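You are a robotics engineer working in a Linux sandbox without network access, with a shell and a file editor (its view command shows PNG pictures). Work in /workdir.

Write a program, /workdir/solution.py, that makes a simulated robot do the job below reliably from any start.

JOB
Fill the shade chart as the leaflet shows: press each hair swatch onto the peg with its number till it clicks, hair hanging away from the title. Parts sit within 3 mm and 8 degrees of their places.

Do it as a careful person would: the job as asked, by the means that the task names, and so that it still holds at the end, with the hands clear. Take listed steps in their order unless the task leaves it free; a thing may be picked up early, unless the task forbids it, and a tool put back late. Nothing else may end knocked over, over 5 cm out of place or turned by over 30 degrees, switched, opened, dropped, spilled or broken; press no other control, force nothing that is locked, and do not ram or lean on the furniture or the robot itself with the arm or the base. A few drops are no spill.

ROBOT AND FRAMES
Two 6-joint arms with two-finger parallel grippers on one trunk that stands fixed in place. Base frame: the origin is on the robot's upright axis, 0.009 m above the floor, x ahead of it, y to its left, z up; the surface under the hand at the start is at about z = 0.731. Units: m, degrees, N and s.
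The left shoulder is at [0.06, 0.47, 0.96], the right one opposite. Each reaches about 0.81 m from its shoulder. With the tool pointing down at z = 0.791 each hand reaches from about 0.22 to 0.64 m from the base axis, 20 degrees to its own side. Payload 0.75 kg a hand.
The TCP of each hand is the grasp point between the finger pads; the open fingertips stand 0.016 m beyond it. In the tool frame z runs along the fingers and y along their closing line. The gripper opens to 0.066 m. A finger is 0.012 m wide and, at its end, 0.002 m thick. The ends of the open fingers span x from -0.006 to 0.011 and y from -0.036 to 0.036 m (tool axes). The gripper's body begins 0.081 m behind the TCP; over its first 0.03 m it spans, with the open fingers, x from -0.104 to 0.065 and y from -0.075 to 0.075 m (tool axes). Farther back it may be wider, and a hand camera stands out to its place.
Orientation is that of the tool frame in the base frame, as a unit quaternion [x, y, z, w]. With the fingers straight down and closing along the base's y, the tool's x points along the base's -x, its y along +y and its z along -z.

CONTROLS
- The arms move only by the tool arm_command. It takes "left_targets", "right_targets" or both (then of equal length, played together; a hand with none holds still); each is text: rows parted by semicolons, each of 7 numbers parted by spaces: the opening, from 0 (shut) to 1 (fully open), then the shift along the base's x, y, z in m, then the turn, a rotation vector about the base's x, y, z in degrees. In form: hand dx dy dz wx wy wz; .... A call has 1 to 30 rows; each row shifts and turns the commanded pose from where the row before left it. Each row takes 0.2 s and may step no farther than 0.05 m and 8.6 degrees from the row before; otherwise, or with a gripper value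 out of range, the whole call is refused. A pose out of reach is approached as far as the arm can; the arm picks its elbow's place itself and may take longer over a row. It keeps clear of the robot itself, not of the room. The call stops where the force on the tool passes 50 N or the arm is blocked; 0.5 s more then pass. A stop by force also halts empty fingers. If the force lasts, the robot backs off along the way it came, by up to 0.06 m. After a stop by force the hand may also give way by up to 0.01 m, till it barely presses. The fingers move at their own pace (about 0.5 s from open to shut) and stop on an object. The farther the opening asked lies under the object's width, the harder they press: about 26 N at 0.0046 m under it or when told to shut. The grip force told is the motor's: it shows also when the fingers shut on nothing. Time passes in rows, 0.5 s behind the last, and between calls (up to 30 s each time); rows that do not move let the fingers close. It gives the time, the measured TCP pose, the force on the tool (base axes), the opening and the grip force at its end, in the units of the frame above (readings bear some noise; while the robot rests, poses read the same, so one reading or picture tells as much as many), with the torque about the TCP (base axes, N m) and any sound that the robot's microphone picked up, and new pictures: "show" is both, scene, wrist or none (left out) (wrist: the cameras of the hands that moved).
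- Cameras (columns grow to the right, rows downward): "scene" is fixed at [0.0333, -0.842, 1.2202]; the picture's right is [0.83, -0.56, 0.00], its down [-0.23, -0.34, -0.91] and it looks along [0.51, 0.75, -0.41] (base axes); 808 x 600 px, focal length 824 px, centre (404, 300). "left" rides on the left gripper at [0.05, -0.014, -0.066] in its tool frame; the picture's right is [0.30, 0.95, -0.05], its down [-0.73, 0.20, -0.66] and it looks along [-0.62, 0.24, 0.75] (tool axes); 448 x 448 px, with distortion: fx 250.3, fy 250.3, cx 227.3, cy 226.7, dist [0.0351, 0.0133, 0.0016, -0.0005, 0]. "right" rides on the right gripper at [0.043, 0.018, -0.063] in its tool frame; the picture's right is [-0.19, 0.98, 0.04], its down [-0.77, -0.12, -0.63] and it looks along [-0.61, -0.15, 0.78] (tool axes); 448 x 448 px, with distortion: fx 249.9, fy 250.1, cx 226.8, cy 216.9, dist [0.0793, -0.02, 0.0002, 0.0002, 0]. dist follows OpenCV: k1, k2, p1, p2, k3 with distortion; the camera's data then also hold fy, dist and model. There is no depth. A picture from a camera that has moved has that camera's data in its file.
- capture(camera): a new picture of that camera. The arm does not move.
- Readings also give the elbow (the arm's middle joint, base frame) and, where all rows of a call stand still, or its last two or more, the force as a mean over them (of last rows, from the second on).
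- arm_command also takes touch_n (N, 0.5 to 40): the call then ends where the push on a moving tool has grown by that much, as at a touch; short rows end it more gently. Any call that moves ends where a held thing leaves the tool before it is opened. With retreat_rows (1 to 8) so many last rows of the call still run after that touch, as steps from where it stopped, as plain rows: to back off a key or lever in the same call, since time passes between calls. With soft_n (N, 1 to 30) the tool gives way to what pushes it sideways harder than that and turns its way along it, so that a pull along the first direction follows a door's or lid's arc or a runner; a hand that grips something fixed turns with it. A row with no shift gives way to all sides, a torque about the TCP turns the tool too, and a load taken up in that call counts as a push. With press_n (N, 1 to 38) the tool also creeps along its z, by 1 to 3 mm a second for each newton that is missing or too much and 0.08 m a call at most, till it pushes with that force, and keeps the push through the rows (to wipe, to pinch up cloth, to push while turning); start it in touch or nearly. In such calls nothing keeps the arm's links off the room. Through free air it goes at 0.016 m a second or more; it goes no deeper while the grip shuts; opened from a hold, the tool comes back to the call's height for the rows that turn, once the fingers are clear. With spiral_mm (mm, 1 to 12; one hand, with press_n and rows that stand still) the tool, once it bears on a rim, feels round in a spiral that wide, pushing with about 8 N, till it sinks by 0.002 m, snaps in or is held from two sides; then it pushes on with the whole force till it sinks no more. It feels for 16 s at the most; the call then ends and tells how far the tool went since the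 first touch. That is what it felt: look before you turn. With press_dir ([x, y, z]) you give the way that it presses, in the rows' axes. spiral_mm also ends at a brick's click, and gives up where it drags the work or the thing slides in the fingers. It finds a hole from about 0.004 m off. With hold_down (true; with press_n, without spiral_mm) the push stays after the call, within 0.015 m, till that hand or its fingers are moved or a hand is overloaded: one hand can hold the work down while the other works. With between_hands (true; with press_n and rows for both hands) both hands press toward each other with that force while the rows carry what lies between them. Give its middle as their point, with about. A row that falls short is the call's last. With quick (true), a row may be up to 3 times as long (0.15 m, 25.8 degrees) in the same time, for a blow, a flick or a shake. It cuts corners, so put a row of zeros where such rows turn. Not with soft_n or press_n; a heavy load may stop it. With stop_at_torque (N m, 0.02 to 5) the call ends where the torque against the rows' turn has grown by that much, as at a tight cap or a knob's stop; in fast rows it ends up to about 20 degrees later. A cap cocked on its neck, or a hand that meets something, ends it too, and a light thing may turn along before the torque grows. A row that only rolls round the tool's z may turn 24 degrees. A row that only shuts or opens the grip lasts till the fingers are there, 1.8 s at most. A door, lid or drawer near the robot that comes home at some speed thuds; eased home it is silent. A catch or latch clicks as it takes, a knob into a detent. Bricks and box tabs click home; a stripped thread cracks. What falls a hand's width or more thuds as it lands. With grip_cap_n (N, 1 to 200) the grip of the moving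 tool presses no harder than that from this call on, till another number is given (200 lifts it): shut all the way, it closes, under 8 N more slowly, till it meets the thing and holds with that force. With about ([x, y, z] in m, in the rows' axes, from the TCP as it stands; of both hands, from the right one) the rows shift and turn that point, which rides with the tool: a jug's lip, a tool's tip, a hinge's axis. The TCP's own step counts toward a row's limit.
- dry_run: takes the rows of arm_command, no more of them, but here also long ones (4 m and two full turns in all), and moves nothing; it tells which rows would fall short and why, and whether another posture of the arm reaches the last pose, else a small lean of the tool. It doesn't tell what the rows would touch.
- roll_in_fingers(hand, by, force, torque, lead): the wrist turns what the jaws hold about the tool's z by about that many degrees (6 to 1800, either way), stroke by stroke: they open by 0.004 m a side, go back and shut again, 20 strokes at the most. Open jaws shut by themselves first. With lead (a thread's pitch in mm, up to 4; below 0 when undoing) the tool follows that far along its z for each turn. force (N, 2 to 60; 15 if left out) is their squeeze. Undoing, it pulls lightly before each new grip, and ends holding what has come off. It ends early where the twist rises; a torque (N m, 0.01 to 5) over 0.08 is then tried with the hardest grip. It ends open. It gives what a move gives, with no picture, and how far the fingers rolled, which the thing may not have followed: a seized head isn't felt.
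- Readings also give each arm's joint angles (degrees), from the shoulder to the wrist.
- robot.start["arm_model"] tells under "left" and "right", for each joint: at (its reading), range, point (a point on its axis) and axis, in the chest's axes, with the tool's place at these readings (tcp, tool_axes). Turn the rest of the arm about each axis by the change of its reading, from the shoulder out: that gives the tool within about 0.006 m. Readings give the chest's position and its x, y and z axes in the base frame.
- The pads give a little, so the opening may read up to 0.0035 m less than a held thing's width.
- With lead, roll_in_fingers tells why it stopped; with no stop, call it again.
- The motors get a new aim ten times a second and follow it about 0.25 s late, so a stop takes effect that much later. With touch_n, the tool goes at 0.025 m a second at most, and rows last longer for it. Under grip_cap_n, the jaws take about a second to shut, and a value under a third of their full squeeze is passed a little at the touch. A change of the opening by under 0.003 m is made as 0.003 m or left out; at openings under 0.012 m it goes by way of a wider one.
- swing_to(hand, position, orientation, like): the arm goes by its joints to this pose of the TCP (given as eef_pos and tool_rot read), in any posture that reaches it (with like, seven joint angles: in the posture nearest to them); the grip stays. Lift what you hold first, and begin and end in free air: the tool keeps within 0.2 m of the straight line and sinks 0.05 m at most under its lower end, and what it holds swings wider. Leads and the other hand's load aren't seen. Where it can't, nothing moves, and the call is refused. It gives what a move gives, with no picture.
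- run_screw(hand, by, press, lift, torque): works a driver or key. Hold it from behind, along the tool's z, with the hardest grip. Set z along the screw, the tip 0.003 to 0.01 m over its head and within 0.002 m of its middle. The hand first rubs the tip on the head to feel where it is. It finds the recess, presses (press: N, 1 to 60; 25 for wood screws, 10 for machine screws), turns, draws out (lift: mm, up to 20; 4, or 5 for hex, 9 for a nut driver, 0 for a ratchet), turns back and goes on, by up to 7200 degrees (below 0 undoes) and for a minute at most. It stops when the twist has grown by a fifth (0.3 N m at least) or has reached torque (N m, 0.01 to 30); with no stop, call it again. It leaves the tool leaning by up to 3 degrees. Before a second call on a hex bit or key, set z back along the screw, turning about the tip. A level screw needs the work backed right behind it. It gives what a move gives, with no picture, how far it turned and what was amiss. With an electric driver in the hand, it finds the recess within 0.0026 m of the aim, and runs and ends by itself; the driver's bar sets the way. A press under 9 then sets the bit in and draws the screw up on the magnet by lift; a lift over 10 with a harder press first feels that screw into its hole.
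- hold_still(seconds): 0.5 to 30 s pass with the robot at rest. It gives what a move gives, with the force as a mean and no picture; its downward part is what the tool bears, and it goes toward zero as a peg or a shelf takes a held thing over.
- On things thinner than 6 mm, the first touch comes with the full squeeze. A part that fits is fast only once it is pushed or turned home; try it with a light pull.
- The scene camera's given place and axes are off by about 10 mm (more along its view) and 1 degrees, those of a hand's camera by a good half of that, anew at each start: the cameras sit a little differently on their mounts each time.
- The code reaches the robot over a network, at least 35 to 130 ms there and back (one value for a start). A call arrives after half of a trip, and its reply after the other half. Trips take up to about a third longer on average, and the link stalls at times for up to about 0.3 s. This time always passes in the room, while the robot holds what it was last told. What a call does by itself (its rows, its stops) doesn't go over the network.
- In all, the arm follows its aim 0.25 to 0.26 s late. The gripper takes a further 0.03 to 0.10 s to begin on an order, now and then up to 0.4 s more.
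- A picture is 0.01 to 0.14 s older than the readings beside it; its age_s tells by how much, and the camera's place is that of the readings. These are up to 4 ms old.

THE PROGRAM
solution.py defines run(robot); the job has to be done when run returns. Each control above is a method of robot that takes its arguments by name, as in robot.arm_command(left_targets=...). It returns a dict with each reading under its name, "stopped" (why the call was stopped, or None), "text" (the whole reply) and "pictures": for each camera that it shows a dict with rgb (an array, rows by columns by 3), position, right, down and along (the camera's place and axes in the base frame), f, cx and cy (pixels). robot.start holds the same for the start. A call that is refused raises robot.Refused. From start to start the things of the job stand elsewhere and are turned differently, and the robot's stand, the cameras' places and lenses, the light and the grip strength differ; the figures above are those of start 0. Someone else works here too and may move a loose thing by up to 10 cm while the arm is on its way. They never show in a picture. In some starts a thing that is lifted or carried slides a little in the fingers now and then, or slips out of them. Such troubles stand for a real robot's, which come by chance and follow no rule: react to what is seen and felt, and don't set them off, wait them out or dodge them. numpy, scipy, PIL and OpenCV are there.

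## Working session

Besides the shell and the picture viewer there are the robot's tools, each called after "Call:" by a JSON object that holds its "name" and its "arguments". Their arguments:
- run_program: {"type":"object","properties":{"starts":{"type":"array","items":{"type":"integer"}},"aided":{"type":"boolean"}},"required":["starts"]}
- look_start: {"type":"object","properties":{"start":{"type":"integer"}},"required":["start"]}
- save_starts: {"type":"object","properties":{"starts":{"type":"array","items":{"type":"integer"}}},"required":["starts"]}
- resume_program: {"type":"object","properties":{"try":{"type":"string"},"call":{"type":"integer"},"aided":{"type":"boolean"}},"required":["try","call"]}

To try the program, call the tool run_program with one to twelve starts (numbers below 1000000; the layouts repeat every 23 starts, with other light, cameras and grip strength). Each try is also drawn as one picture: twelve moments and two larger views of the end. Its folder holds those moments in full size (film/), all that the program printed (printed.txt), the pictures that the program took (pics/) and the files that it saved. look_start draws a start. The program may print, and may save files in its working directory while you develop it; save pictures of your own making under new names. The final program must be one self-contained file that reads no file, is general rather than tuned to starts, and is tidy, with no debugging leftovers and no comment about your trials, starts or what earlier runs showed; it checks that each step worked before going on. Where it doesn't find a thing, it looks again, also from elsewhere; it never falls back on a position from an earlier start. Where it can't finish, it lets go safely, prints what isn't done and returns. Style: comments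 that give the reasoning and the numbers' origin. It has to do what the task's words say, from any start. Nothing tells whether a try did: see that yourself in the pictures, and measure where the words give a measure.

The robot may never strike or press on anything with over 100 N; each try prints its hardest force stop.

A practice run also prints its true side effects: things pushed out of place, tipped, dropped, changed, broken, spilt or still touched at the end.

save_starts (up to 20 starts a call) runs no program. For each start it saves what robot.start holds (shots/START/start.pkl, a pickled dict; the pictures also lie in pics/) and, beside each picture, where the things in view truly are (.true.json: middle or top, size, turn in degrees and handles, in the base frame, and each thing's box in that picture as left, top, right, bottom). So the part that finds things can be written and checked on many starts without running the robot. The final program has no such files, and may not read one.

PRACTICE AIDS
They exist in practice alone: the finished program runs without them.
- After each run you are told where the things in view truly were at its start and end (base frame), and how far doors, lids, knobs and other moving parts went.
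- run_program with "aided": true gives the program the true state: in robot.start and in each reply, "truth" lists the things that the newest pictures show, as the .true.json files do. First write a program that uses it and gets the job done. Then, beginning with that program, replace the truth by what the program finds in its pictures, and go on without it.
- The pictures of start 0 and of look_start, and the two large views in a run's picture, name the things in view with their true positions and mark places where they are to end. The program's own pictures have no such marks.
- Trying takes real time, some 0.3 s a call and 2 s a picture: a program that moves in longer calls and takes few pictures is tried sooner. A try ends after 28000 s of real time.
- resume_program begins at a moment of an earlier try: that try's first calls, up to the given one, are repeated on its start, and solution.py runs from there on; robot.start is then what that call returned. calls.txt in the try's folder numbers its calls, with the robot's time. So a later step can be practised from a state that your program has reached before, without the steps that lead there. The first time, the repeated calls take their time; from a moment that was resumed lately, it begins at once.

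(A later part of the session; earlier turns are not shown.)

```bash
cd /workdir && wc -l src/*.py dev/logger.py && cat src/p0_head.py src/p1_arm.py
```

```text
  103 src/p0_head.py
  248 src/p1_arm.py
  233 src/p2_see.py
  113 src/p3_things.py
  141 src/p4_chart.py
  172 src/p5_swatch.py
  230 src/p6_scene.py
  169 src/p7_plan.py
  392 src/p8_job.py
   59 dev/logger.py
 1860 total
"""Fill the shade chart: press the twelve hair swatches onto their numbered pegs."""

import itertools
import re
from collections import namedtuple
from contextlib import suppress

import cv2
import numpy as np
from scipy.optimize import least_squares, linear_sum_assignment
from scipy.spatial.transform import Rotation

DEG = np.pi / 180
X, Y, Z = np.eye(3)


class Setback(Exception):
    """A step did not work out; the caller looks again and tries anew."""


class DeadEnd(Setback):
    """A setback that trying again at once would not mend."""


# ---------------------------------------------------------------------------
# Geometry. Poses are 4 x 4 matrices; most helpers also take stacks of them.
# ---------------------------------------------------------------------------

def shift(x=0.0, y=0.0, z=0.0):
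    offset = np.stack(np.broadcast_arrays(x, y, z), -1)
    pose = np.tile(np.eye(4), offset.shape[:-1] + (1, 1))
    pose[..., :3, 3] = offset
    return pose


def turn(axis, angle):
    i, j = {"x": (1, 2), "y": (2, 0), "z": (0, 1)}[axis]
    pose = np.tile(np.eye(4), np.shape(angle) + (1, 1))
    pose[..., i, i] = pose[..., j, j] = np.cos(angle)
    pose[..., j, i] = np.sin(angle)
    pose[..., i, j] = -np.sin(angle)
    return pose


def level(x, y, z, yaw):
    """The pose of a thing that lies flat."""
    return shift(x, y, z) @ turn("z", yaw)


def inverse(pose):
    return np.linalg.inv(pose)


def place_of(pose):
    return pose[..., :3, 3]


def yaw_of(pose):
    return np.arctan2(pose[..., 1, 0], pose[..., 0, 0])


def tilt_of(pose):
    return np.arccos(np.clip(pose[..., 2, 2], -1, 1))


def carry(pose, points):
    """Points (n x 3) given in the pose's frame, in the frame that the pose is given in."""
    return points @ np.swapaxes(pose[..., :3, :3], -1, -2) + pose[..., None, :3, 3]


def pose_from(vector):
    """A pose from a shift and a rotation vector; vector_from undoes it."""
    pose = shift(*vector.T[:3])
    pose[..., :3, :3] = Rotation.from_rotvec(vector[..., 3:]).as_matrix()
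    return pose


def vector_from(pose):
    return np.r_[pose[:3, 3], Rotation.from_matrix(pose[:3, :3]).as_rotvec()]


def length(vectors):
    return np.linalg.norm(vectors, axis=-1)


def unit(vectors):
    return vectors / (length(vectors)[..., None] + 1e-12)


def wrap(angle):
    return (angle + np.pi) % (2 * np.pi) - np.pi


def apart(pose, other):
    """Distance of two poses as seen from above."""
    return length(pose[..., :2, 3] - other[..., :2, 3])


def grid(*axes):
    """All combinations of the axes' values, one to a row."""
    return np.stack(np.meshgrid(*axes, indexing="ij"), -1).reshape(-1, len(axes)).astype(float)


# ---------------------------------------------------------------------------
# The arms
# ---------------------------------------------------------------------------

FULL_OPENING = 0.066
# Hand poses are those of the "tip", the middle between the fingers' ends. The robot's data put
# it 0.016 beyond the TCP, and the ends' span (x from -0.006 to 0.011) is off centre.
TIP = shift(0.004, 0, 0.016)
POINTING_DOWN = turn("y", np.pi)
# Joint ranges of arm_model in the angles of Arm.chain, less 2 to 5 degrees. Elbow and wrist
# also stay bent by some degrees, since they lose a direction of motion when straight.
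JOINT_MIN = np.array([-120, -125, 14, -110, 18, -171]) * DEG
JOINT_MAX = np.array([120, -11, 150, 110, 118, 171]) * DEG
# Found by comparing read with commanded poses: friction leaves each joint this far behind its
# aim, and the arm's weight draws it this far beyond (for each unit of its lever).
DEAD_BAND = np.array([0.10, 0.85, 0.45, 0.13, 0.19, 0.15]) * DEG
DROOP = np.array([0, 0.58, 0.43, 0.5, 0.3, 0]) * DEG
# N m for each radian that a joint lags its aim, from the force read while pressing on the table.
STIFFNESS = np.array([200, 265, 300, 60, 150, 60])


def stance(yaw=0.0, pitch=0.0, roll=0.0):
    """Fingers down and closing along y; pitch points them ahead, roll to the left."""
    return turn("z", yaw) @ turn("y", -np.asarray(pitch)) @ turn("x", roll) @ POINTING_DOWN


def levers(joints):
    """The lever of the arm's weight about each joint, in forearm lengths or hand lengths."""
    q = np.moveaxis(joints, -1, 0)
    fore = q[1] + q[2]
    hand = np.cos(fore) * np.cos(q[4]) - np.sin(fore) * np.cos(q[3]) * np.sin(q[4])
    elbow = np.cos(fore) + 0.25 * hand
    roll = np.cos(fore) * np.sin(q[3]) * np.sin(q[4])
    wrist = np.cos(fore) * np.cos(q[3]) * np.cos(q[4]) - np.sin(fore) * np.sin(q[4])
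    return np.stack([0 * fore, 1.6 * np.cos(q[1]) + elbow, elbow, -roll, wrist, 0 * fore], -1)


class Arm:
    """One arm: its kinematics, the errors of its readings, and its moves."""

    def __init__(self, robot, side):
        self.robot, self.side = robot, side
        self.sign = 1 if side == "left" else -1
        model = robot.start["arm_model"][side]
        shoulder, elbow, wrist = np.array(model["point"])[[1, 3, 5]]
        self.shoulder = shoulder + robot.start["chest position"]
        self.links = length(np.diff([shoulder, elbow, wrist, model["tcp"]], axis=0))
        self.hand_length = self.links[2] + TIP[2, 3]
        self.base_error = np.eye(4)
        self.joint_error = np.zeros(6)
        self.sag = np.zeros(3)
        self.tip_in_tool = TIP
        self.lead = np.zeros(6)     # how far each joint's aim is ahead of the joint
        self.opening = FULL_OPENING
        self.clicked = False        # a snap was heard since this was last cleared
        self.read(robot.start)
        self.wanted = self.joints
        self.camera = inverse(self.tcp @ TIP) @ told_pose(robot.start["pictures"][side])

    def read(self, reply):
        self.tcp = shift(*reply[self.side + "_eef_pos"])
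        self.tcp[:3, :3] = Rotation.from_quat(reply[self.side + "_tool_rot"]).as_matrix()
        self.joints = self.solve(self.tcp)
        self.width = reply[self.side + "_grip_width"]
        self.clicked |= bool(re.search("heard:.*(snap|click)", reply["text"]))
        if reply["stopped"]:        # a stop sets the aim to where the arm is
            self.lead = np.clip(DROOP * levers(self.joints), -DEAD_BAND, DEAD_BAND)

    def chain(self, joints):
        """The TCP of an ideal arm. At zero it points straight ahead."""
        q = np.moveaxis(joints, -1, 0)
        upper, fore, hand = self.links
        return (shift(*self.shoulder) @ turn("z", q[0]) @ turn("y", q[1]) @ shift(upper)
                @ turn("y", q[2]) @ shift(fore) @ turn("x", q[3]) @ turn("y", q[4])
                @ turn("x", q[5]) @ shift(hand) @ turn("y", np.pi / 2))

    def solve(self, tcp):
        """Undoes chain, elbow up. Out of reach the elbow comes out straight."""
        upper, fore, hand = self.links
        wrist = place_of(tcp) - hand * tcp[..., :3, 2] - self.shoulder
        reach = length(wrist)
        waist = np.arctan2(wrist[..., 1], wrist[..., 0])
        dip = -np.arcsin(wrist[..., 2] / reach)
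        up = np.arccos(np.clip((upper**2 + reach**2 - fore**2) / (2 * upper * reach), -1, 1))
        down = np.arccos(np.clip((fore**2 + reach**2 - upper**2) / (2 * fore * reach), -1, 1))
        rest = turn("y", -dip - down) @ turn("z", -waist) @ tcp @ turn("y", -np.pi / 2)
        return np.stack([waist, dip - up, up + down,
                         np.arctan2(rest[..., 1, 0], -rest[..., 2, 0]),
                         np.arccos(np.clip(rest[..., 0, 0], -1, 1)),
                         np.arctan2(rest[..., 0, 1], rest[..., 0, 2])], -1)

    def misreading(self, joints):
        """True less read joint angles: a fixed error, and bending by the weight's lever."""
        return self.joint_error + self.sag[[0, 0, 1, 2, 2, 2]] * levers(joints)

    def tip_at(self, joints):
        return self.base_error @ self.chain(joints + self.misreading(joints)) @ self.tip_in_tool

    def joints_for(self, tip):
        true = self.solve(inverse(self.base_error) @ tip @ inverse(self.tip_in_tool))
        return true - self.misreading(true - self.misreading(true))

    @property
    def tip(self):
        return self.tip_at(self.joints)

    def slack(self, tip):
        """The least angle that any joint has left at this pose; below zero out of reach."""
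        joints = self.joints_for(tip)
        return np.minimum(joints - JOINT_MIN, JOINT_MAX - joints).min(-1)

    def path(self, start, goal, stride=0.035):
        """Tip poses from start to goal, one for each row.

        Seen from above the wrist goes straight, so it stays in reach. Height, pitch and roll
        change evenly, so a held swatch stays level; the yaw goes the way round that the last
        joint allows.
        """
        ends = []
        for tip in (start, goal):
            yaw, nose, roll = Rotation.from_matrix((tip @ POINTING_DOWN)[:3, :3]).as_euler("ZYX")
            joints = self.joints_for(tip)
            wound = joints[0] - joints[5]
            wrist = place_of(tip @ shift(z=-self.hand_length))
            ends.append([*wrist[:2], tip[2, 3], wound + wrap(yaw - wound), -nose, roll])
        change = np.diff(ends, axis=0)[0]
        travel = max(length(change[:3]), length(place_of(goal) - place_of(start)))
        rows = int(max(travel / stride, length(change[3:]) / (7 * DEG))) + 1
        steps = np.linspace(*ends, rows + 1)[1:].T
        tips = shift(*steps[:2]) @ stance(*steps[3:]) @ shift(z=self.hand_length)
        tips[:, 2, 3] = steps[2]
        return tips

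    def aim_for(self, joints, push=0.0):
        """The pose to command for the arm to stand at these angles, pushing straight down.

        The joints are unequally soft: an aim that was merely lower would push outward as hard as
        down, and drag the chart along. So each joint gets the lead for its share of the push.
        """
        rise = (self.tip_at(joints + 1e-6 * np.eye(6)) - self.tip_at(joints))[:, 2, 3] / 1e-6
        return self.chain(joints + self.lead - DROOP * levers(joints) - push * rise / STIFFNESS)

    def rows_along(self, tips, pushes):
        """Command rows that go along tip poses, with a downward push at each.

        Each joint is led by its dead band, once it has gone 0.15 degrees one way.
        """
        self.wanted, aim, rows = self.joints, self.aim_for(self.joints), []
        for joints, push in zip(self.joints_for(tips), np.broadcast_to(pushes, len(tips))):
            swing = 2 * DEAD_BAND * (joints - self.wanted) / (0.15 * DEG)
            self.lead = np.clip(self.lead + swing, -DEAD_BAND, DEAD_BAND)
            self.wanted, last, aim = joints, aim, self.aim_for(joints, push)
            step = np.r_[place_of(aim) - place_of(last), vector_from(aim @ inverse(last))[3:] / DEG]
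            parts = int(max(length(step[:3]) / 0.049, length(step[3:]) / 8.5)) + 1
            rows += [[self.opening / FULL_OPENING, *step / parts]] * parts
        return rows

    def rest(self, rows):
        return [[self.opening / FULL_OPENING] + [0] * 6] * rows

    def move(self, goal, stride=0.035):
        drive({self: self.path(self.tip, goal, stride)})

    def off(self, goal):
        return length(place_of(self.tip) - place_of(goal))

    def settle(self, goal, within=0.0015):
        """Comes slowly to a goal. The wrist, which sticks least, makes up what is left sideways.

        Each approach has the same short run-up, in which both shoulder and elbow turn. Their
        friction is then the same each time, and a second approach takes out the first one's error.
        """
        inward = unit((self.shoulder - place_of(goal)) * [1, 1, 0])
        run_up = shift(*0.003 * inward + 0.010 * Z) @ goal
        for _ in range(3):
            drive({self: np.vstack([self.path(self.tip, run_up, 0.008),
                                    self.path(run_up, goal, 0.006)])})
            DBG('     approach', (place_of(self.tip) - place_of(goal)) * 1000)
            if self.off(goal) < 0.004 and abs(self.tip[2, 3] - goal[2, 3]) < 0.002:
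                break
        for _ in range(3):
            if not within < apart(self.tip, goal) < 0.005:
                break
            miss, axis = (place_of(goal) - place_of(self.tip)) * [1, 1, 0], self.tip[:3, 2]
            miss -= Z * (miss @ axis) / axis[2]
            swing = np.cross(Z, miss @ self.tip[:3, :3]) / self.hand_length
            tip = self.tip @ pose_from(np.r_[-self.hand_length * Z, swing])
            drive({self: (tip @ shift(z=self.hand_length))[None]})

    def bear_down(self, goal, force):
        """Sinks slowly to a goal, builds up a push by 4 N a row, holds it, and eases off."""
        way = self.path(self.tip, goal, 0.003)
        pushes = np.r_[np.arange(4, force, 4), [force] * 3, np.linspace(force, 0, 4)]
        drive({self: np.vstack([way, [goal] * len(pushes)])}, np.r_[[0] * len(way), pushes],
              loaded=True)

    def stay(self, rows, **options):
        return command({self: self.rest(rows)}, **options)

    def grip(self, opening, squeeze=200):
        """Opens or shuts the fingers; a squeeze of 200 N stands for as hard as they can."""
        self.opening = opening
        self.stay(3, grip_cap_n=squeeze)

    def look(self):
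        picture = self.robot.capture(camera=self.side)["pictures"][self.side]
        return View(picture, self)


def told_pose(picture):
    pose = shift(*picture["position"])
    axes = np.stack([picture["right"], picture["down"], picture["along"]], 1)
    pose[:3, :3] = Rotation.from_matrix(axes).as_matrix()
    return pose


def command(rows, **options):
    """Plays rows for one or both arms. Gives the reason why they were stopped, or None."""
    robot = next(iter(rows)).robot
    for arm, own in rows.items():
        options[arm.side + "_targets"] = "; ".join(" ".join(f"{value:.5f}" for value in row)
                                                   for row in own)
    try:
        reply = robot.arm_command(**options)
    except robot.Refused as refusal:
        raise Setback(f"a move was refused: {refusal}") from refusal
    for arm in rows:
        arm.read(reply)
    return reply["stopped"]


def drive(paths, pushes=0.0, loaded=False):
    """Runs one or both arms along their tip poses; a row at rest lets them catch up.

    Under load, what an arm then lacks is counted as lead, so that the next move takes it back.
    """
    rows = {arm: arm.rows_along(tips, pushes) for arm, tips in paths.items()}
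    count = max(map(len, rows.values())) + 1
    rows = {arm: own + arm.rest(count - len(own)) for arm, own in rows.items()}
    for at in range(0, count, 30):
        stopped = command({arm: own[at:at + 30] for arm, own in rows.items()})
        if stopped:
            raise Setback(stopped)
    if loaded:
        for arm in rows:
            arm.lead = arm.lead + arm.wanted - arm.joints
```

```bash
cd /workdir && cat src/p2_see.py src/p3_things.py src/p4_chart.py
```

```text
# ---------------------------------------------------------------------------
# Seeing: outlines of known shapes are fitted to the edges in a hand camera's picture
# ---------------------------------------------------------------------------

# Points on an outline, the way it runs there, the way out of the shape, and whether the inside
# is brighter (1), darker (-1) or only different (0).
Outline = namedtuple("Outline", "points along outward contrast")
# A fitted pose; for each outline point whether it is in sight and whether an edge lies on it;
# and how firmly the edges hold the pose (an information matrix).
Fit = namedtuple("Fit", "pose outline seen found firmness")


def stroke(start, end, count, outward, contrast):
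    points = np.linspace(start, end, count)
    same = np.ones((count, 1))
    return Outline(points, same * unit(points[-1] - points[0]), same * outward,
                   np.full(count, contrast))


def join(outlines):
    return Outline(*(np.concatenate(part) for part in zip(*outlines)))


def select(outline, keep):
    return Outline(*(part[keep] for part in outline))


def blocks(normals, limits, eye, points):
    """Whether the convex body (normals . p <= limits) lies between the eye and each point."""
    gap = limits - points @ normals.T
    rate = (eye - points) @ normals.T + 1e-12
    enter = np.where(rate < 0, gap / rate, 0).max(-1)
    leave = np.where(rate > 0, gap / rate, 1).min(-1)
    return np.maximum(enter, 0) < np.minimum(leave, 1)


# A finger is a wedge. In the tip's frame: where its far, near, inner and outer face end, and how
# they flare toward the wrist. Measured from the fingers' outlines in the hand cameras.
FINGER_END = np.array([-0.0045, 0.0054, 0.0, 0.002])
FINGER_FLARE = np.array([-0.342, 0.210, 0.090, 0.413])


def finger_point(x_face, y_face, side, width, height):
    faces = FINGER_END + FINGER_FLARE * height
    return np.array([faces[x_face], side * (width / 2 + faces[y_face]), -height])


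def finger_outline(width):
    strokes = []
    for side in (1, -1):
        for x_face, y_face, outward in ((0, 2, [-1, -side, 0]), (1, 3, [1, 0, 0.3])):
            ends = [finger_point(x_face, y_face, side, width, h) for h in (0.002, 0.026)]
            strokes.append(stroke(*ends, 16, outward, -1))
        middle = side * width / 2 * Y
        strokes.append(stroke(middle - 0.0035 * X, middle + 0.004 * X, 10, [0, -side, 1], -1))
    return join(strokes)


class View:
    """A hand camera's picture, with the arm's state when it was taken."""

    def __init__(self, picture, arm):
        self.picture, self.arm = picture, arm
        self.rgb = picture["rgb"].astype(np.float32)
        self.joints, self.width = arm.joints, arm.width
        self.locate()

    def locate(self):
        self.tip = self.arm.tip_at(self.joints)
        self.pose = self.tip @ self.arm.camera

    def pixels(self, points):
        """OpenCV's lens model; points far outside the view get a pixel outside the picture."""
        lens = self.picture
        k1, k2, p1, p2 = lens.get("dist", np.zeros(5))[:4]
        ray = (points - place_of(self.pose)) @ self.pose[:3, :3]
        depth = np.maximum(ray[..., 2], 0.65 * length(ray[..., :2]) + 1e-6)
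        x, y = ray[..., 0] / depth, ray[..., 1] / depth
        r2 = x * x + y * y
        radial = 1 + k1 * r2 + k2 * r2 * r2
        column = lens["f"] * (x * radial + 2 * p1 * x * y + p2 * (r2 + 2 * x * x))
        row = lens.get("fy", lens["f"]) * (y * radial + 2 * p2 * x * y + p1 * (r2 + 2 * y * y))
        return np.stack([column + lens["cx"], row + lens["cy"]], -1)

    def sample(self, pixels, image=None):
        image = self.rgb if image is None else image
        where = pixels.astype(np.float32).reshape(-1, *pixels.shape[-2:])
        values = cv2.remap(image, where, None, cv2.INTER_LINEAR, borderMode=cv2.BORDER_REPLICATE)
        return values.reshape(pixels.shape[:-1] + image.shape[2:])

    def colours(self, points):
        return self.sample(self.pixels(points))

    def frames(self, points):
        pixels = self.pixels(points)
        return ((pixels > 3) & (pixels < np.array(self.rgb.shape[1::-1]) - 4)).all(-1)

    def shows(self, points):
        """In the picture and not behind a finger (grown by 1 mm, except on its inner face)."""
        shown = self.frames(points)
        local = (points - place_of(self.tip)) @ self.tip[:3, :3]
        outward = np.array([-1, 1, -1, 1])
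        for side in (1, -1):
            normals = (np.array([X, X, side * Y, side * Y]) + np.outer(FINGER_FLARE, Z))
            limits = FINGER_END + [-0.001, 0.001, self.width / 2, self.width / 2 + 0.001]
            shown &= ~blocks(np.vstack([normals * outward[:, None], Z]),
                             np.r_[limits * outward, 0.001], place_of(self.arm.camera), local)
        return shown


def edge_normals(view, outline, pose):
    points = carry(pose, outline.points)
    pixels = view.pixels(points)
    along = unit(view.pixels(carry(pose, outline.points + 1e-4 * outline.along)) - pixels)
    outward = view.pixels(carry(pose, outline.points + 1e-4 * outline.outward)) - pixels
    normals = along[:, ::-1] * [-1, 1]
    return pixels, along, normals * np.where((normals * outward).sum(1) < 0, -1, 1)[:, None]


def find_edges(view, outline, pose, reach):
    """For each outline point the best edge across it, within reach pixels."""
    pixels, along, normals = edge_normals(view, outline, pose)
    steps = np.arange(-reach - 1.5, reach + 1.6, 0.5)
    line = pixels[:, None] + normals[:, None] * steps[:, None]
    profile = np.mean([view.sample(line + k * along[:, None]) for k in range(-2, 3)], 0)
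    drop = (profile[:, :-4] + profile[:, 1:-3] - profile[:, 3:-1] - profile[:, 4:]) / 2
    contrast = outline.contrast[:, None]
    strength = np.where(contrast == 0, length(drop) / 3**0.5, drop.mean(-1) * contrast)
    before, here, after = strength[:, :-2], strength[:, 1:-1], strength[:, 2:]
    # Three grey levels are above the grain. Strength saturates, so that bold print nearby does
    # not draw the outline off a faint edge.
    peak = (here >= before) & (here > after) & (here > 3)
    merit = peak * here / (np.abs(here) + 10) * np.exp(-(steps[3:-3] / reach) ** 2)
    best = np.arange(len(pixels)), merit.argmax(1)
    between = (before - after)[best] / (2 * (before - 2 * here + after)[best] - 1e-6)
    offset = steps[3:-3][best[1]] + 0.5 * np.clip(between, -1, 1)
    weight = peak[best] * here[best] / (np.abs(here[best]) + 10)
    return pixels + normals * offset[:, None], normals, weight


def fit_outline(view, shape, expected, spread, reach, start=None, occluded=True):
    """Moves a shape till its outline lies on the picture's edges.

    shape(eye) gives the outline as seen from a point in its own frame. spread tells how far
    (shift, turn; own axes) the pose may be from the expected one. The search for edges begins
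    reach pixels wide and narrows down.
    """
    pose = expected if start is None else start
    prior = np.diag(np.asarray(spread, float) ** -2)
    nudges = np.array([pose_from(1e-5 * step) for step in np.eye(6)])
    for width in [*np.geomspace(max(reach, 2), 2, 5), 2]:
        outline = shape(place_of(inverse(pose) @ view.pose))
        seen = (view.shows if occluded else view.frames)(carry(pose, outline.points))
        edges, normals, weight = find_edges(view, outline, pose, round(2 * width) / 2)
        for _ in range(4):
            pixels = view.pixels(carry(pose, outline.points))
            miss = ((edges - pixels) * normals).sum(1)
            slopes = ((view.pixels(carry(pose @ nudges, outline.points)) - pixels)
                      * normals).sum(-1) / 1e-5
            trust = seen * weight / ((width / 4) ** 2 + miss**2)
            firmness = (slopes * trust) @ slopes.T
            pull = slopes @ (trust * miss) - prior @ vector_from(inverse(expected) @ pose)
            pose = pose @ pose_from(np.linalg.solve(firmness + prior, pull))
    return Fit(pose, outline, seen, seen & (weight > 0) & (np.abs(miss) < 1.1), firmness)


def support(fit, part=True):
    """The share of the outline in sight (or of a part of it) that lies on edges."""
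    return (fit.found & part).sum() / max((fit.seen & part).sum(), 1)


def scan(view, outline, near, radius, yaws, cell):
    """Tries an outline shifted and turned in the plane of a pose. Gives (score, pose), best first.

    The picture is redrawn as seen square on, and only the directions of its edges are kept, so
    that light and colour cast don't matter. Outline points with and without a known contrast
    may lie at different heights, so each kind gets a drawing of its own.
    """
    margin = int(length(outline.points[:, :2]).max() / cell) + 3
    steps = np.arange(-int(radius / cell) - margin, int(radius / cell) + margin + 1) * cell
    plane = grid(steps, steps, [0]).reshape(len(steps), len(steps), 3)
    signed = outline.contrast != 0
    layers = []
    for kind in (signed, ~signed):
        points = carry(near, plane + Z * outline.points[kind, 2].sum() / max(kind.sum(), 1))
        drawing = cv2.GaussianBlur(np.log(view.colours(points) + 20), (0, 0), 0.7)
        slope = (cv2.Sobel(drawing, -1, 0, 1) + 1j * cv2.Sobel(drawing, -1, 1, 0)) / 8
        slope *= view.shows(points)[..., None]
        faint = 0.015**2    # steps in brightness of 1.5 % a cell count half
        if kind is signed:
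            layer = slope.mean(-1) / np.sqrt(np.abs(slope.mean(-1)) ** 2 + faint)
        else:
            layer = (slope**2).mean(-1) / ((np.abs(slope) ** 2).mean(-1) + faint)
        layers += [layer.real, layer.imag]
    layers = np.stack(layers, -1).astype(np.float32)
    scores = []
    for yaw in yaws:
        cells = np.round(carry(turn("z", yaw), outline.points)[:, :2] / cell).astype(int) + margin
        angle = np.arctan2(outline.outward[:, 1], outline.outward[:, 0]) + yaw
        wanted = [-outline.contrast * np.cos(angle), -outline.contrast * np.sin(angle),
                  ~signed * np.cos(2 * angle), ~signed * np.sin(2 * angle)]
        stencil = np.zeros((2 * margin + 1, 2 * margin + 1, 4), np.float32)
        np.add.at(stencil, tuple(cells.T), np.transpose(wanted) / len(cells))
        scores.append(cv2.matchTemplate(layers, stencil, cv2.TM_CCORR))
    best, which = np.max(scores, 0), np.argmax(scores, 0)
    peaks = np.argwhere((best == cv2.dilate(best, np.ones((7, 7)))) & (best > 0.02))
    peaks = sorted(map(tuple, peaks), key=lambda peak: -best[peak])[:40]
    return [(best[i, j], near @ level(*plane[i + margin, j + margin], yaws[which[i, j]]))
            for i, j in peaks]


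def locate_camera(arm, views):
    """Finds where the camera truly sits, from where it sees the fingers.

    The median of several pictures keeps the fingers and blurs the room away. The data give the
    camera's place within about 6 mm and 0.6 degrees.
    """
    picture = dict(views[0].picture, rgb=np.median([view.rgb for view in views], 0))
    view, outline = View(picture, arm), finger_outline(views[0].width)
    normals = edge_normals(view, outline, view.tip)[2]
    shade = np.log(cv2.GaussianBlur(view.rgb.max(-1), (0, 0), 2) + 20)
    tries = view.tip @ shift(*grid(*[np.linspace(-0.02, 0.02, 29)] * 3).T)
    pixels = view.pixels(carry(tries, outline.points))
    step = view.sample(pixels + 4 * normals, shade) - view.sample(pixels - 4 * normals, shade)
    fit = fit_outline(view, lambda eye: outline, view.tip, [0.005] * 3 + [0.5 * DEG] * 3, 10,
                      start=tries[step.mean(1).argmax()], occluded=False)
    if support(fit) < 0.7:
        raise Setback(f"the {arm.side} camera does not make out its fingers")
    arm.camera = inverse(fit.pose) @ view.pose
    for view in views:
        view.locate()


# ---------------------------------------------------------------------------
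# The kit. Its proportions were measured from pictures, for a chart 0.32 m wide; the true size
# is found at each start. Frames: x toward the title (away from the hair), y to the left, z up.
# The chart's origin is the middle of its face, a swatch's the middle of its clip's underside.
# ---------------------------------------------------------------------------

BOARD = np.array([0.135, 0.160, 0.008])     # half sizes, as are the next four
PEG = np.array([0.003, 0.006, 0.0035])
CLIP = np.array([0.009, 0.012, 0.0085])
STRIPE = np.array([0.0367, 0.0162])         # the grey field under each swatch
CHIP = np.array([0.0082, 0.0097])           # the colour sample beside it
# The pegs in the leaflet's order: row by row, beginning at the title.
PEGS = grid(0.0858 - 0.0775 * np.arange(3), 0.1240 - 0.07454 * np.arange(4), [0])
ROWS = [[0, 1, 2, 3], [4, 5, 6, 7], [8, 9, 10, 11]]
LAST_ROW = ROWS[-1]
STRIPE_AT = np.array([-0.0242, 0, 0])       # from the peg, as are the next two
CHIP_AT = np.array([-0.0215, -0.0290, 0])
NUMBER_AT = np.array([0.0, -0.0330, 0])
TITLE_FROM = 0.1106
BEVEL = 0.0014
HAIR_END = -0.0576


def hair_sections(share):
    """Middles and half axes of the tuft's oval cross-sections, from root (0) to end (1)."""
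    def curve(*values):
        return np.polyval(np.polyfit([0, 0.5, 1], values, 2), share)
    middles = np.stack([-0.010 - 0.046 * share, 0 * share, curve(0.0052, 0.0041, 0.0014)], 1)
    halves = np.stack([0 * share, curve(0.0075, 0.0125, 0.0162), curve(0.0037, 0.004, 0.003)], 1)
    return middles, halves


HAIR_MIDDLES, HAIR_HALVES = hair_sections(np.linspace(0.08, 0.9, 20))


def rectangle(middle, half, corner, counts, contrast):
    strokes = []
    for axis, other, size, span, count in zip((X, Y), (Y, X), half, half[1::-1], counts):
        for side in (1, -1):
            centre, run = middle + side * size * axis, (span - corner) * other
            strokes.append(stroke(centre - run, centre + run, count, side * axis, contrast))
    return join(strokes)


def chart_outline(scale):
    parts = [rectangle(np.zeros(3), BOARD, 0.005, (40, 34), 0),
             stroke([TITLE_FROM, -0.155, 0], [TITLE_FROM, 0.155, 0], 60, -X, -1)]
    for peg in PEGS:
        parts.append(rectangle(peg + STRIPE_AT, STRIPE, 0.006, (4, 12), -1))
        parts.append(rectangle(peg + CHIP_AT, CHIP, 0.004, (5, 4), 0))
    outline = join(parts)
    return outline._replace(points=outline.points * scale)


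def clip_outline(eye):
    """The clip's silhouette, and the creases round its top, which is its brightest face."""
    middle, strokes = CLIP * Z, []
    for run, first, second in itertools.product(range(3), (1, -1), (1, -1)):
        faces = np.array([first * np.eye(3)[run - 1], second * np.eye(3)[run - 2]])
        facing = faces @ (eye - middle) > np.abs(faces) @ CLIP
        outward, along = faces.sum(0), np.eye(3)[run]
        axis = middle + outward * (CLIP - BEVEL)
        if facing.sum() == 1:
            across = unit(np.cross(along, eye - axis))
            outward = across * np.sign(across @ outward)
            centre = axis + BEVEL * outward
        elif facing.all() and outward[2] > 0:
            centre, outward = axis + BEVEL * unit(outward), outward - 2 * Z
        else:
            continue
        span = along * (CLIP - 0.0025)
        on_top = faces.sum(0)[2] > 0
        strokes.append(stroke(centre - span, centre + span, 10 if on_top else 5, outward,
                              int(on_top)))
    return join(strokes)


def hair_outline(eye):
    sides = []
    for side in (1, -1):
        rim = HAIR_MIDDLES
        for _ in range(2):
            along = unit(np.gradient(rim, axis=0))
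            outward = side * unit(np.cross(along, eye - rim))
            rim = HAIR_MIDDLES + HAIR_HALVES * unit(HAIR_HALVES * outward)
        sides.append(Outline(rim, along, outward, np.zeros(len(rim), int)))
    return join(sides + [stroke([HAIR_END, -0.009, 0.0014], [HAIR_END, 0.009, 0.0014], 6, -X, 0)])


def box_blocks(middle, half, eye, points):
    return blocks(np.vstack([np.eye(3), -np.eye(3)]), np.r_[half + middle, half - middle],
                  eye, points)


def tuft_blocks(eye, points, grown=0.0):
    normals = np.array([X, -X, Y + 0.19 * X, -Y + 0.19 * X, Z - 0.06 * X, -Z])
    return blocks(normals, np.add([-0.009, -HAIR_END, 0.007, 0.007, 0.010, 0], grown), eye, points)


def swatch_blocks(pose, scale, eye, points):
    """Whether a swatch, grown by the 2 mm that its pose may be off, hides each point."""
    own = carry(inverse(pose), np.vstack([eye, points])) / scale
    return box_blocks(CLIP * Z, CLIP + 0.002, own[0], own[1:]) | tuft_blocks(own[0], own[1:], 0.002)


def swatch_outline(eye, scale):
    eye = eye / scale
    clip, hair = clip_outline(eye), hair_outline(eye)
    outline = join([select(clip, ~tuft_blocks(eye, clip.points)),
                    select(hair, ~box_blocks(CLIP * Z, CLIP + 0.001, eye, hair.points))])
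    return outline._replace(points=outline.points * scale)


# ---------------------------------------------------------------------------
# Finding the chart, which also serves as the target for calibrating the arms
# ---------------------------------------------------------------------------

def flatten(pose, z):
    return level(*pose[:2, 3], z, yaw_of(pose))


class Chart:
    """The chart's pose, the scale that the whole kit shares, and the pegs that are filled."""

    def __init__(self):
        self.pose, self.scale, self.filled = None, 1.0, set()

    @property
    def table(self):
        return self.pose[2, 3] - 2 * BOARD[2] * self.scale

    def seat(self, peg, pose=None):
        """The pose of a swatch that is home on this peg."""
        return (self.pose if pose is None else pose) @ shift(*PEGS[peg] * self.scale)

    def beyond(self, points, pose=None):
        """How far points lie outside the board, seen from above."""
        local = carry(inverse(self.pose if pose is None else pose), points)
        return (np.abs(local[..., :2]) - BOARD[:2] * self.scale).max(-1)

    def fit(self, view, pose, scale, loose=()):
        """The chart's pose near the given one, or None. loose: poses of swatches not on pegs.

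        A right fit has over nine tenths of the outline in sight on edges, one a peg off far less.
        """
        outline, start = chart_outline(scale), None
        for swatch in [*loose, *(self.seat(peg, pose) for peg in self.filled)]:
            outline = select(outline, ~swatch_blocks(swatch, scale, place_of(view.pose),
                                                     carry(pose, outline.points)))
        for reach in (12, 8):
            fit = fit_outline(view, lambda eye: outline, pose, [0.02] * 3 + [3 * DEG] * 3, reach,
                              start)
            start = fit.pose
        # A close look shows few edges. They do within 0.025 m, a third of the pegs' spacing, of
        # where the chart was last seen.
        if support(fit) < 0.88 or fit.found.sum() < 150:
            if (self.pose is None or apart(fit.pose, self.pose) > 0.025
                    or tilt_of(fit.pose) > 3 * DEG or support(fit) < 0.8 or fit.found.sum() < 28):
                return None
        from_camera = inverse(view.pose) @ fit.pose
        from_camera[:3, 3] *= self.scale / scale
        return view.pose @ from_camera

    def search(self, view, near, radius, sizes=(1.0,), loose=()):
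        """The chart's pose in a view, within radius and 30 degrees of another; None if not seen."""
        yaws = np.arange(-30, 31, 3) * DEG
        guesses = [(score, pose, scale) for scale in self.scale * np.array(sizes) for score, pose
                   in scan(view, chart_outline(scale), near, radius, yaws, 0.003)[:3]]
        for _, pose, scale in sorted(guesses, key=lambda guess: -guess[0])[:6]:
            pose = self.fit(view, pose, scale, loose)
            if pose is not None:
                return pose
        return None


# What an arm's errors are expected to be: its mount, its joints, their bending, its fingers.
ERROR_SPREAD = np.r_[[0.004] * 3, [0.4 * DEG] * 3, [1 * DEG] * 3, [2.5 * DEG] * 3,
                     [0.5 * DEG] * 3, [0.002] * 3, [0.8 * DEG] * 3]


def calibrate(arms, chart, sightings):
    """Finds the arms' errors and the chart's pose and scale that explain the sightings best.

    A sighting is a view and where its camera stood over a chart of scale 1. The arms' travel
    between views supplies the scale. Gives the largest distance left unexplained.
    """
    joints = np.array([view.joints for view, _ in sightings])

    def misfit(values):
        chart.pose, chart.scale = level(*values[:4]), values[4]
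        for arm, errors in zip(arms, values[5:].reshape(len(arms), -1) * ERROR_SPREAD):
            arm.base_error = shift(*arm.shoulder) @ pose_from(errors[:6]) @ shift(*-arm.shoulder)
            arm.joint_error, arm.sag = errors[6:12], errors[12:15]
            arm.tip_in_tool = TIP @ pose_from(errors[15:])
        seen = np.array([camera for _, camera in sightings])
        seen[:, :3, 3] *= chart.scale
        seen = chart.pose @ seen
        read = np.empty_like(seen)
        for arm in arms:
            own = [view.arm is arm for view, _ in sightings]
            read[own] = arm.tip_at(joints[own]) @ arm.camera
        turned = Rotation.from_matrix((seen @ inverse(read))[:, :3, :3]).as_rotvec()
        return np.c_[place_of(seen) - place_of(read), turned]

    noise = np.r_[[0.0007] * 3, [0.15 * DEG] * 3]
    start = np.r_[place_of(chart.pose), yaw_of(chart.pose), chart.scale,
                  np.zeros(len(arms) * len(ERROR_SPREAD))]
    best = least_squares(lambda values: np.r_[(misfit(values) / noise).ravel(), values[5:],
                                              (values[4] - 1) / 0.05],
                         start, x_scale="jac").x
    return length(misfit(best)[:, :3]).max()


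# ---------------------------------------------------------------------------
# The leaflet stands right behind the chart: an obstacle, and it bears pictures of swatches
# ---------------------------------------------------------------------------

LEAFLET_SLOPE = turn("y", -62 * DEG)
# Its dark "from above" panel is the one part that stands out in any light. In sheet widths:
LEAFLET_PANEL = rectangle(np.array([0.164, -0.3205, 0]), [0.121, 0.1445], 0.01, (20, 20), -1)


class Leaflet:
    def __init__(self, chart, views):
        behind = flatten(chart.pose, chart.table) @ shift(BOARD[0] * chart.scale + 0.04)
        guesses = []
        for view, width in itertools.product(views, (0.38, 0.42, 0.46)):
            panel = LEAFLET_PANEL._replace(points=LEAFLET_PANEL.points * width)
            guesses += [(score, pose, view, panel, width) for score, pose
                        in scan(view, panel, behind @ LEAFLET_SLOPE, 0.24, [0], 0.005)[:1]]
        for _, pose, view, panel, width in sorted(guesses, key=lambda guess: -guess[0]):
            fit = fit_outline(view, lambda eye: panel, pose, [0.03] * 3 + [4 * DEG] * 3, 10)
            if fit.found.mean() > 0.65 and support(fit) > 0.9:
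                # Its foot is on the table, which settles its distance and so its size.
                eye, ray = place_of(view.pose), place_of(fit.pose) - place_of(view.pose)
                farther = (chart.table - eye[2]) / ray[2]
                self.pose = level(*eye + farther * ray, yaw_of(fit.pose @ inverse(LEAFLET_SLOPE)))
                self.half_width = farther * width / 2
                return
        raise Setback("the leaflet is not in sight")

    def faces(self):
        """The sheet and its stand as a convex body; the stand is about half as deep as wide."""
        return np.array([LEAFLET_SLOPE[:3, 2], X, Y, -Y]), np.array([0, 1, 1, 1]) * self.half_width

    def gap(self, points):
        normals, limits = self.faces()
        return (carry(inverse(self.pose), points) @ normals.T - limits).max(-1)

    def hides(self, eye, points):
        own = inverse(self.pose)
        return blocks(*self.faces(), carry(own, eye[None])[0], carry(own, points))
```

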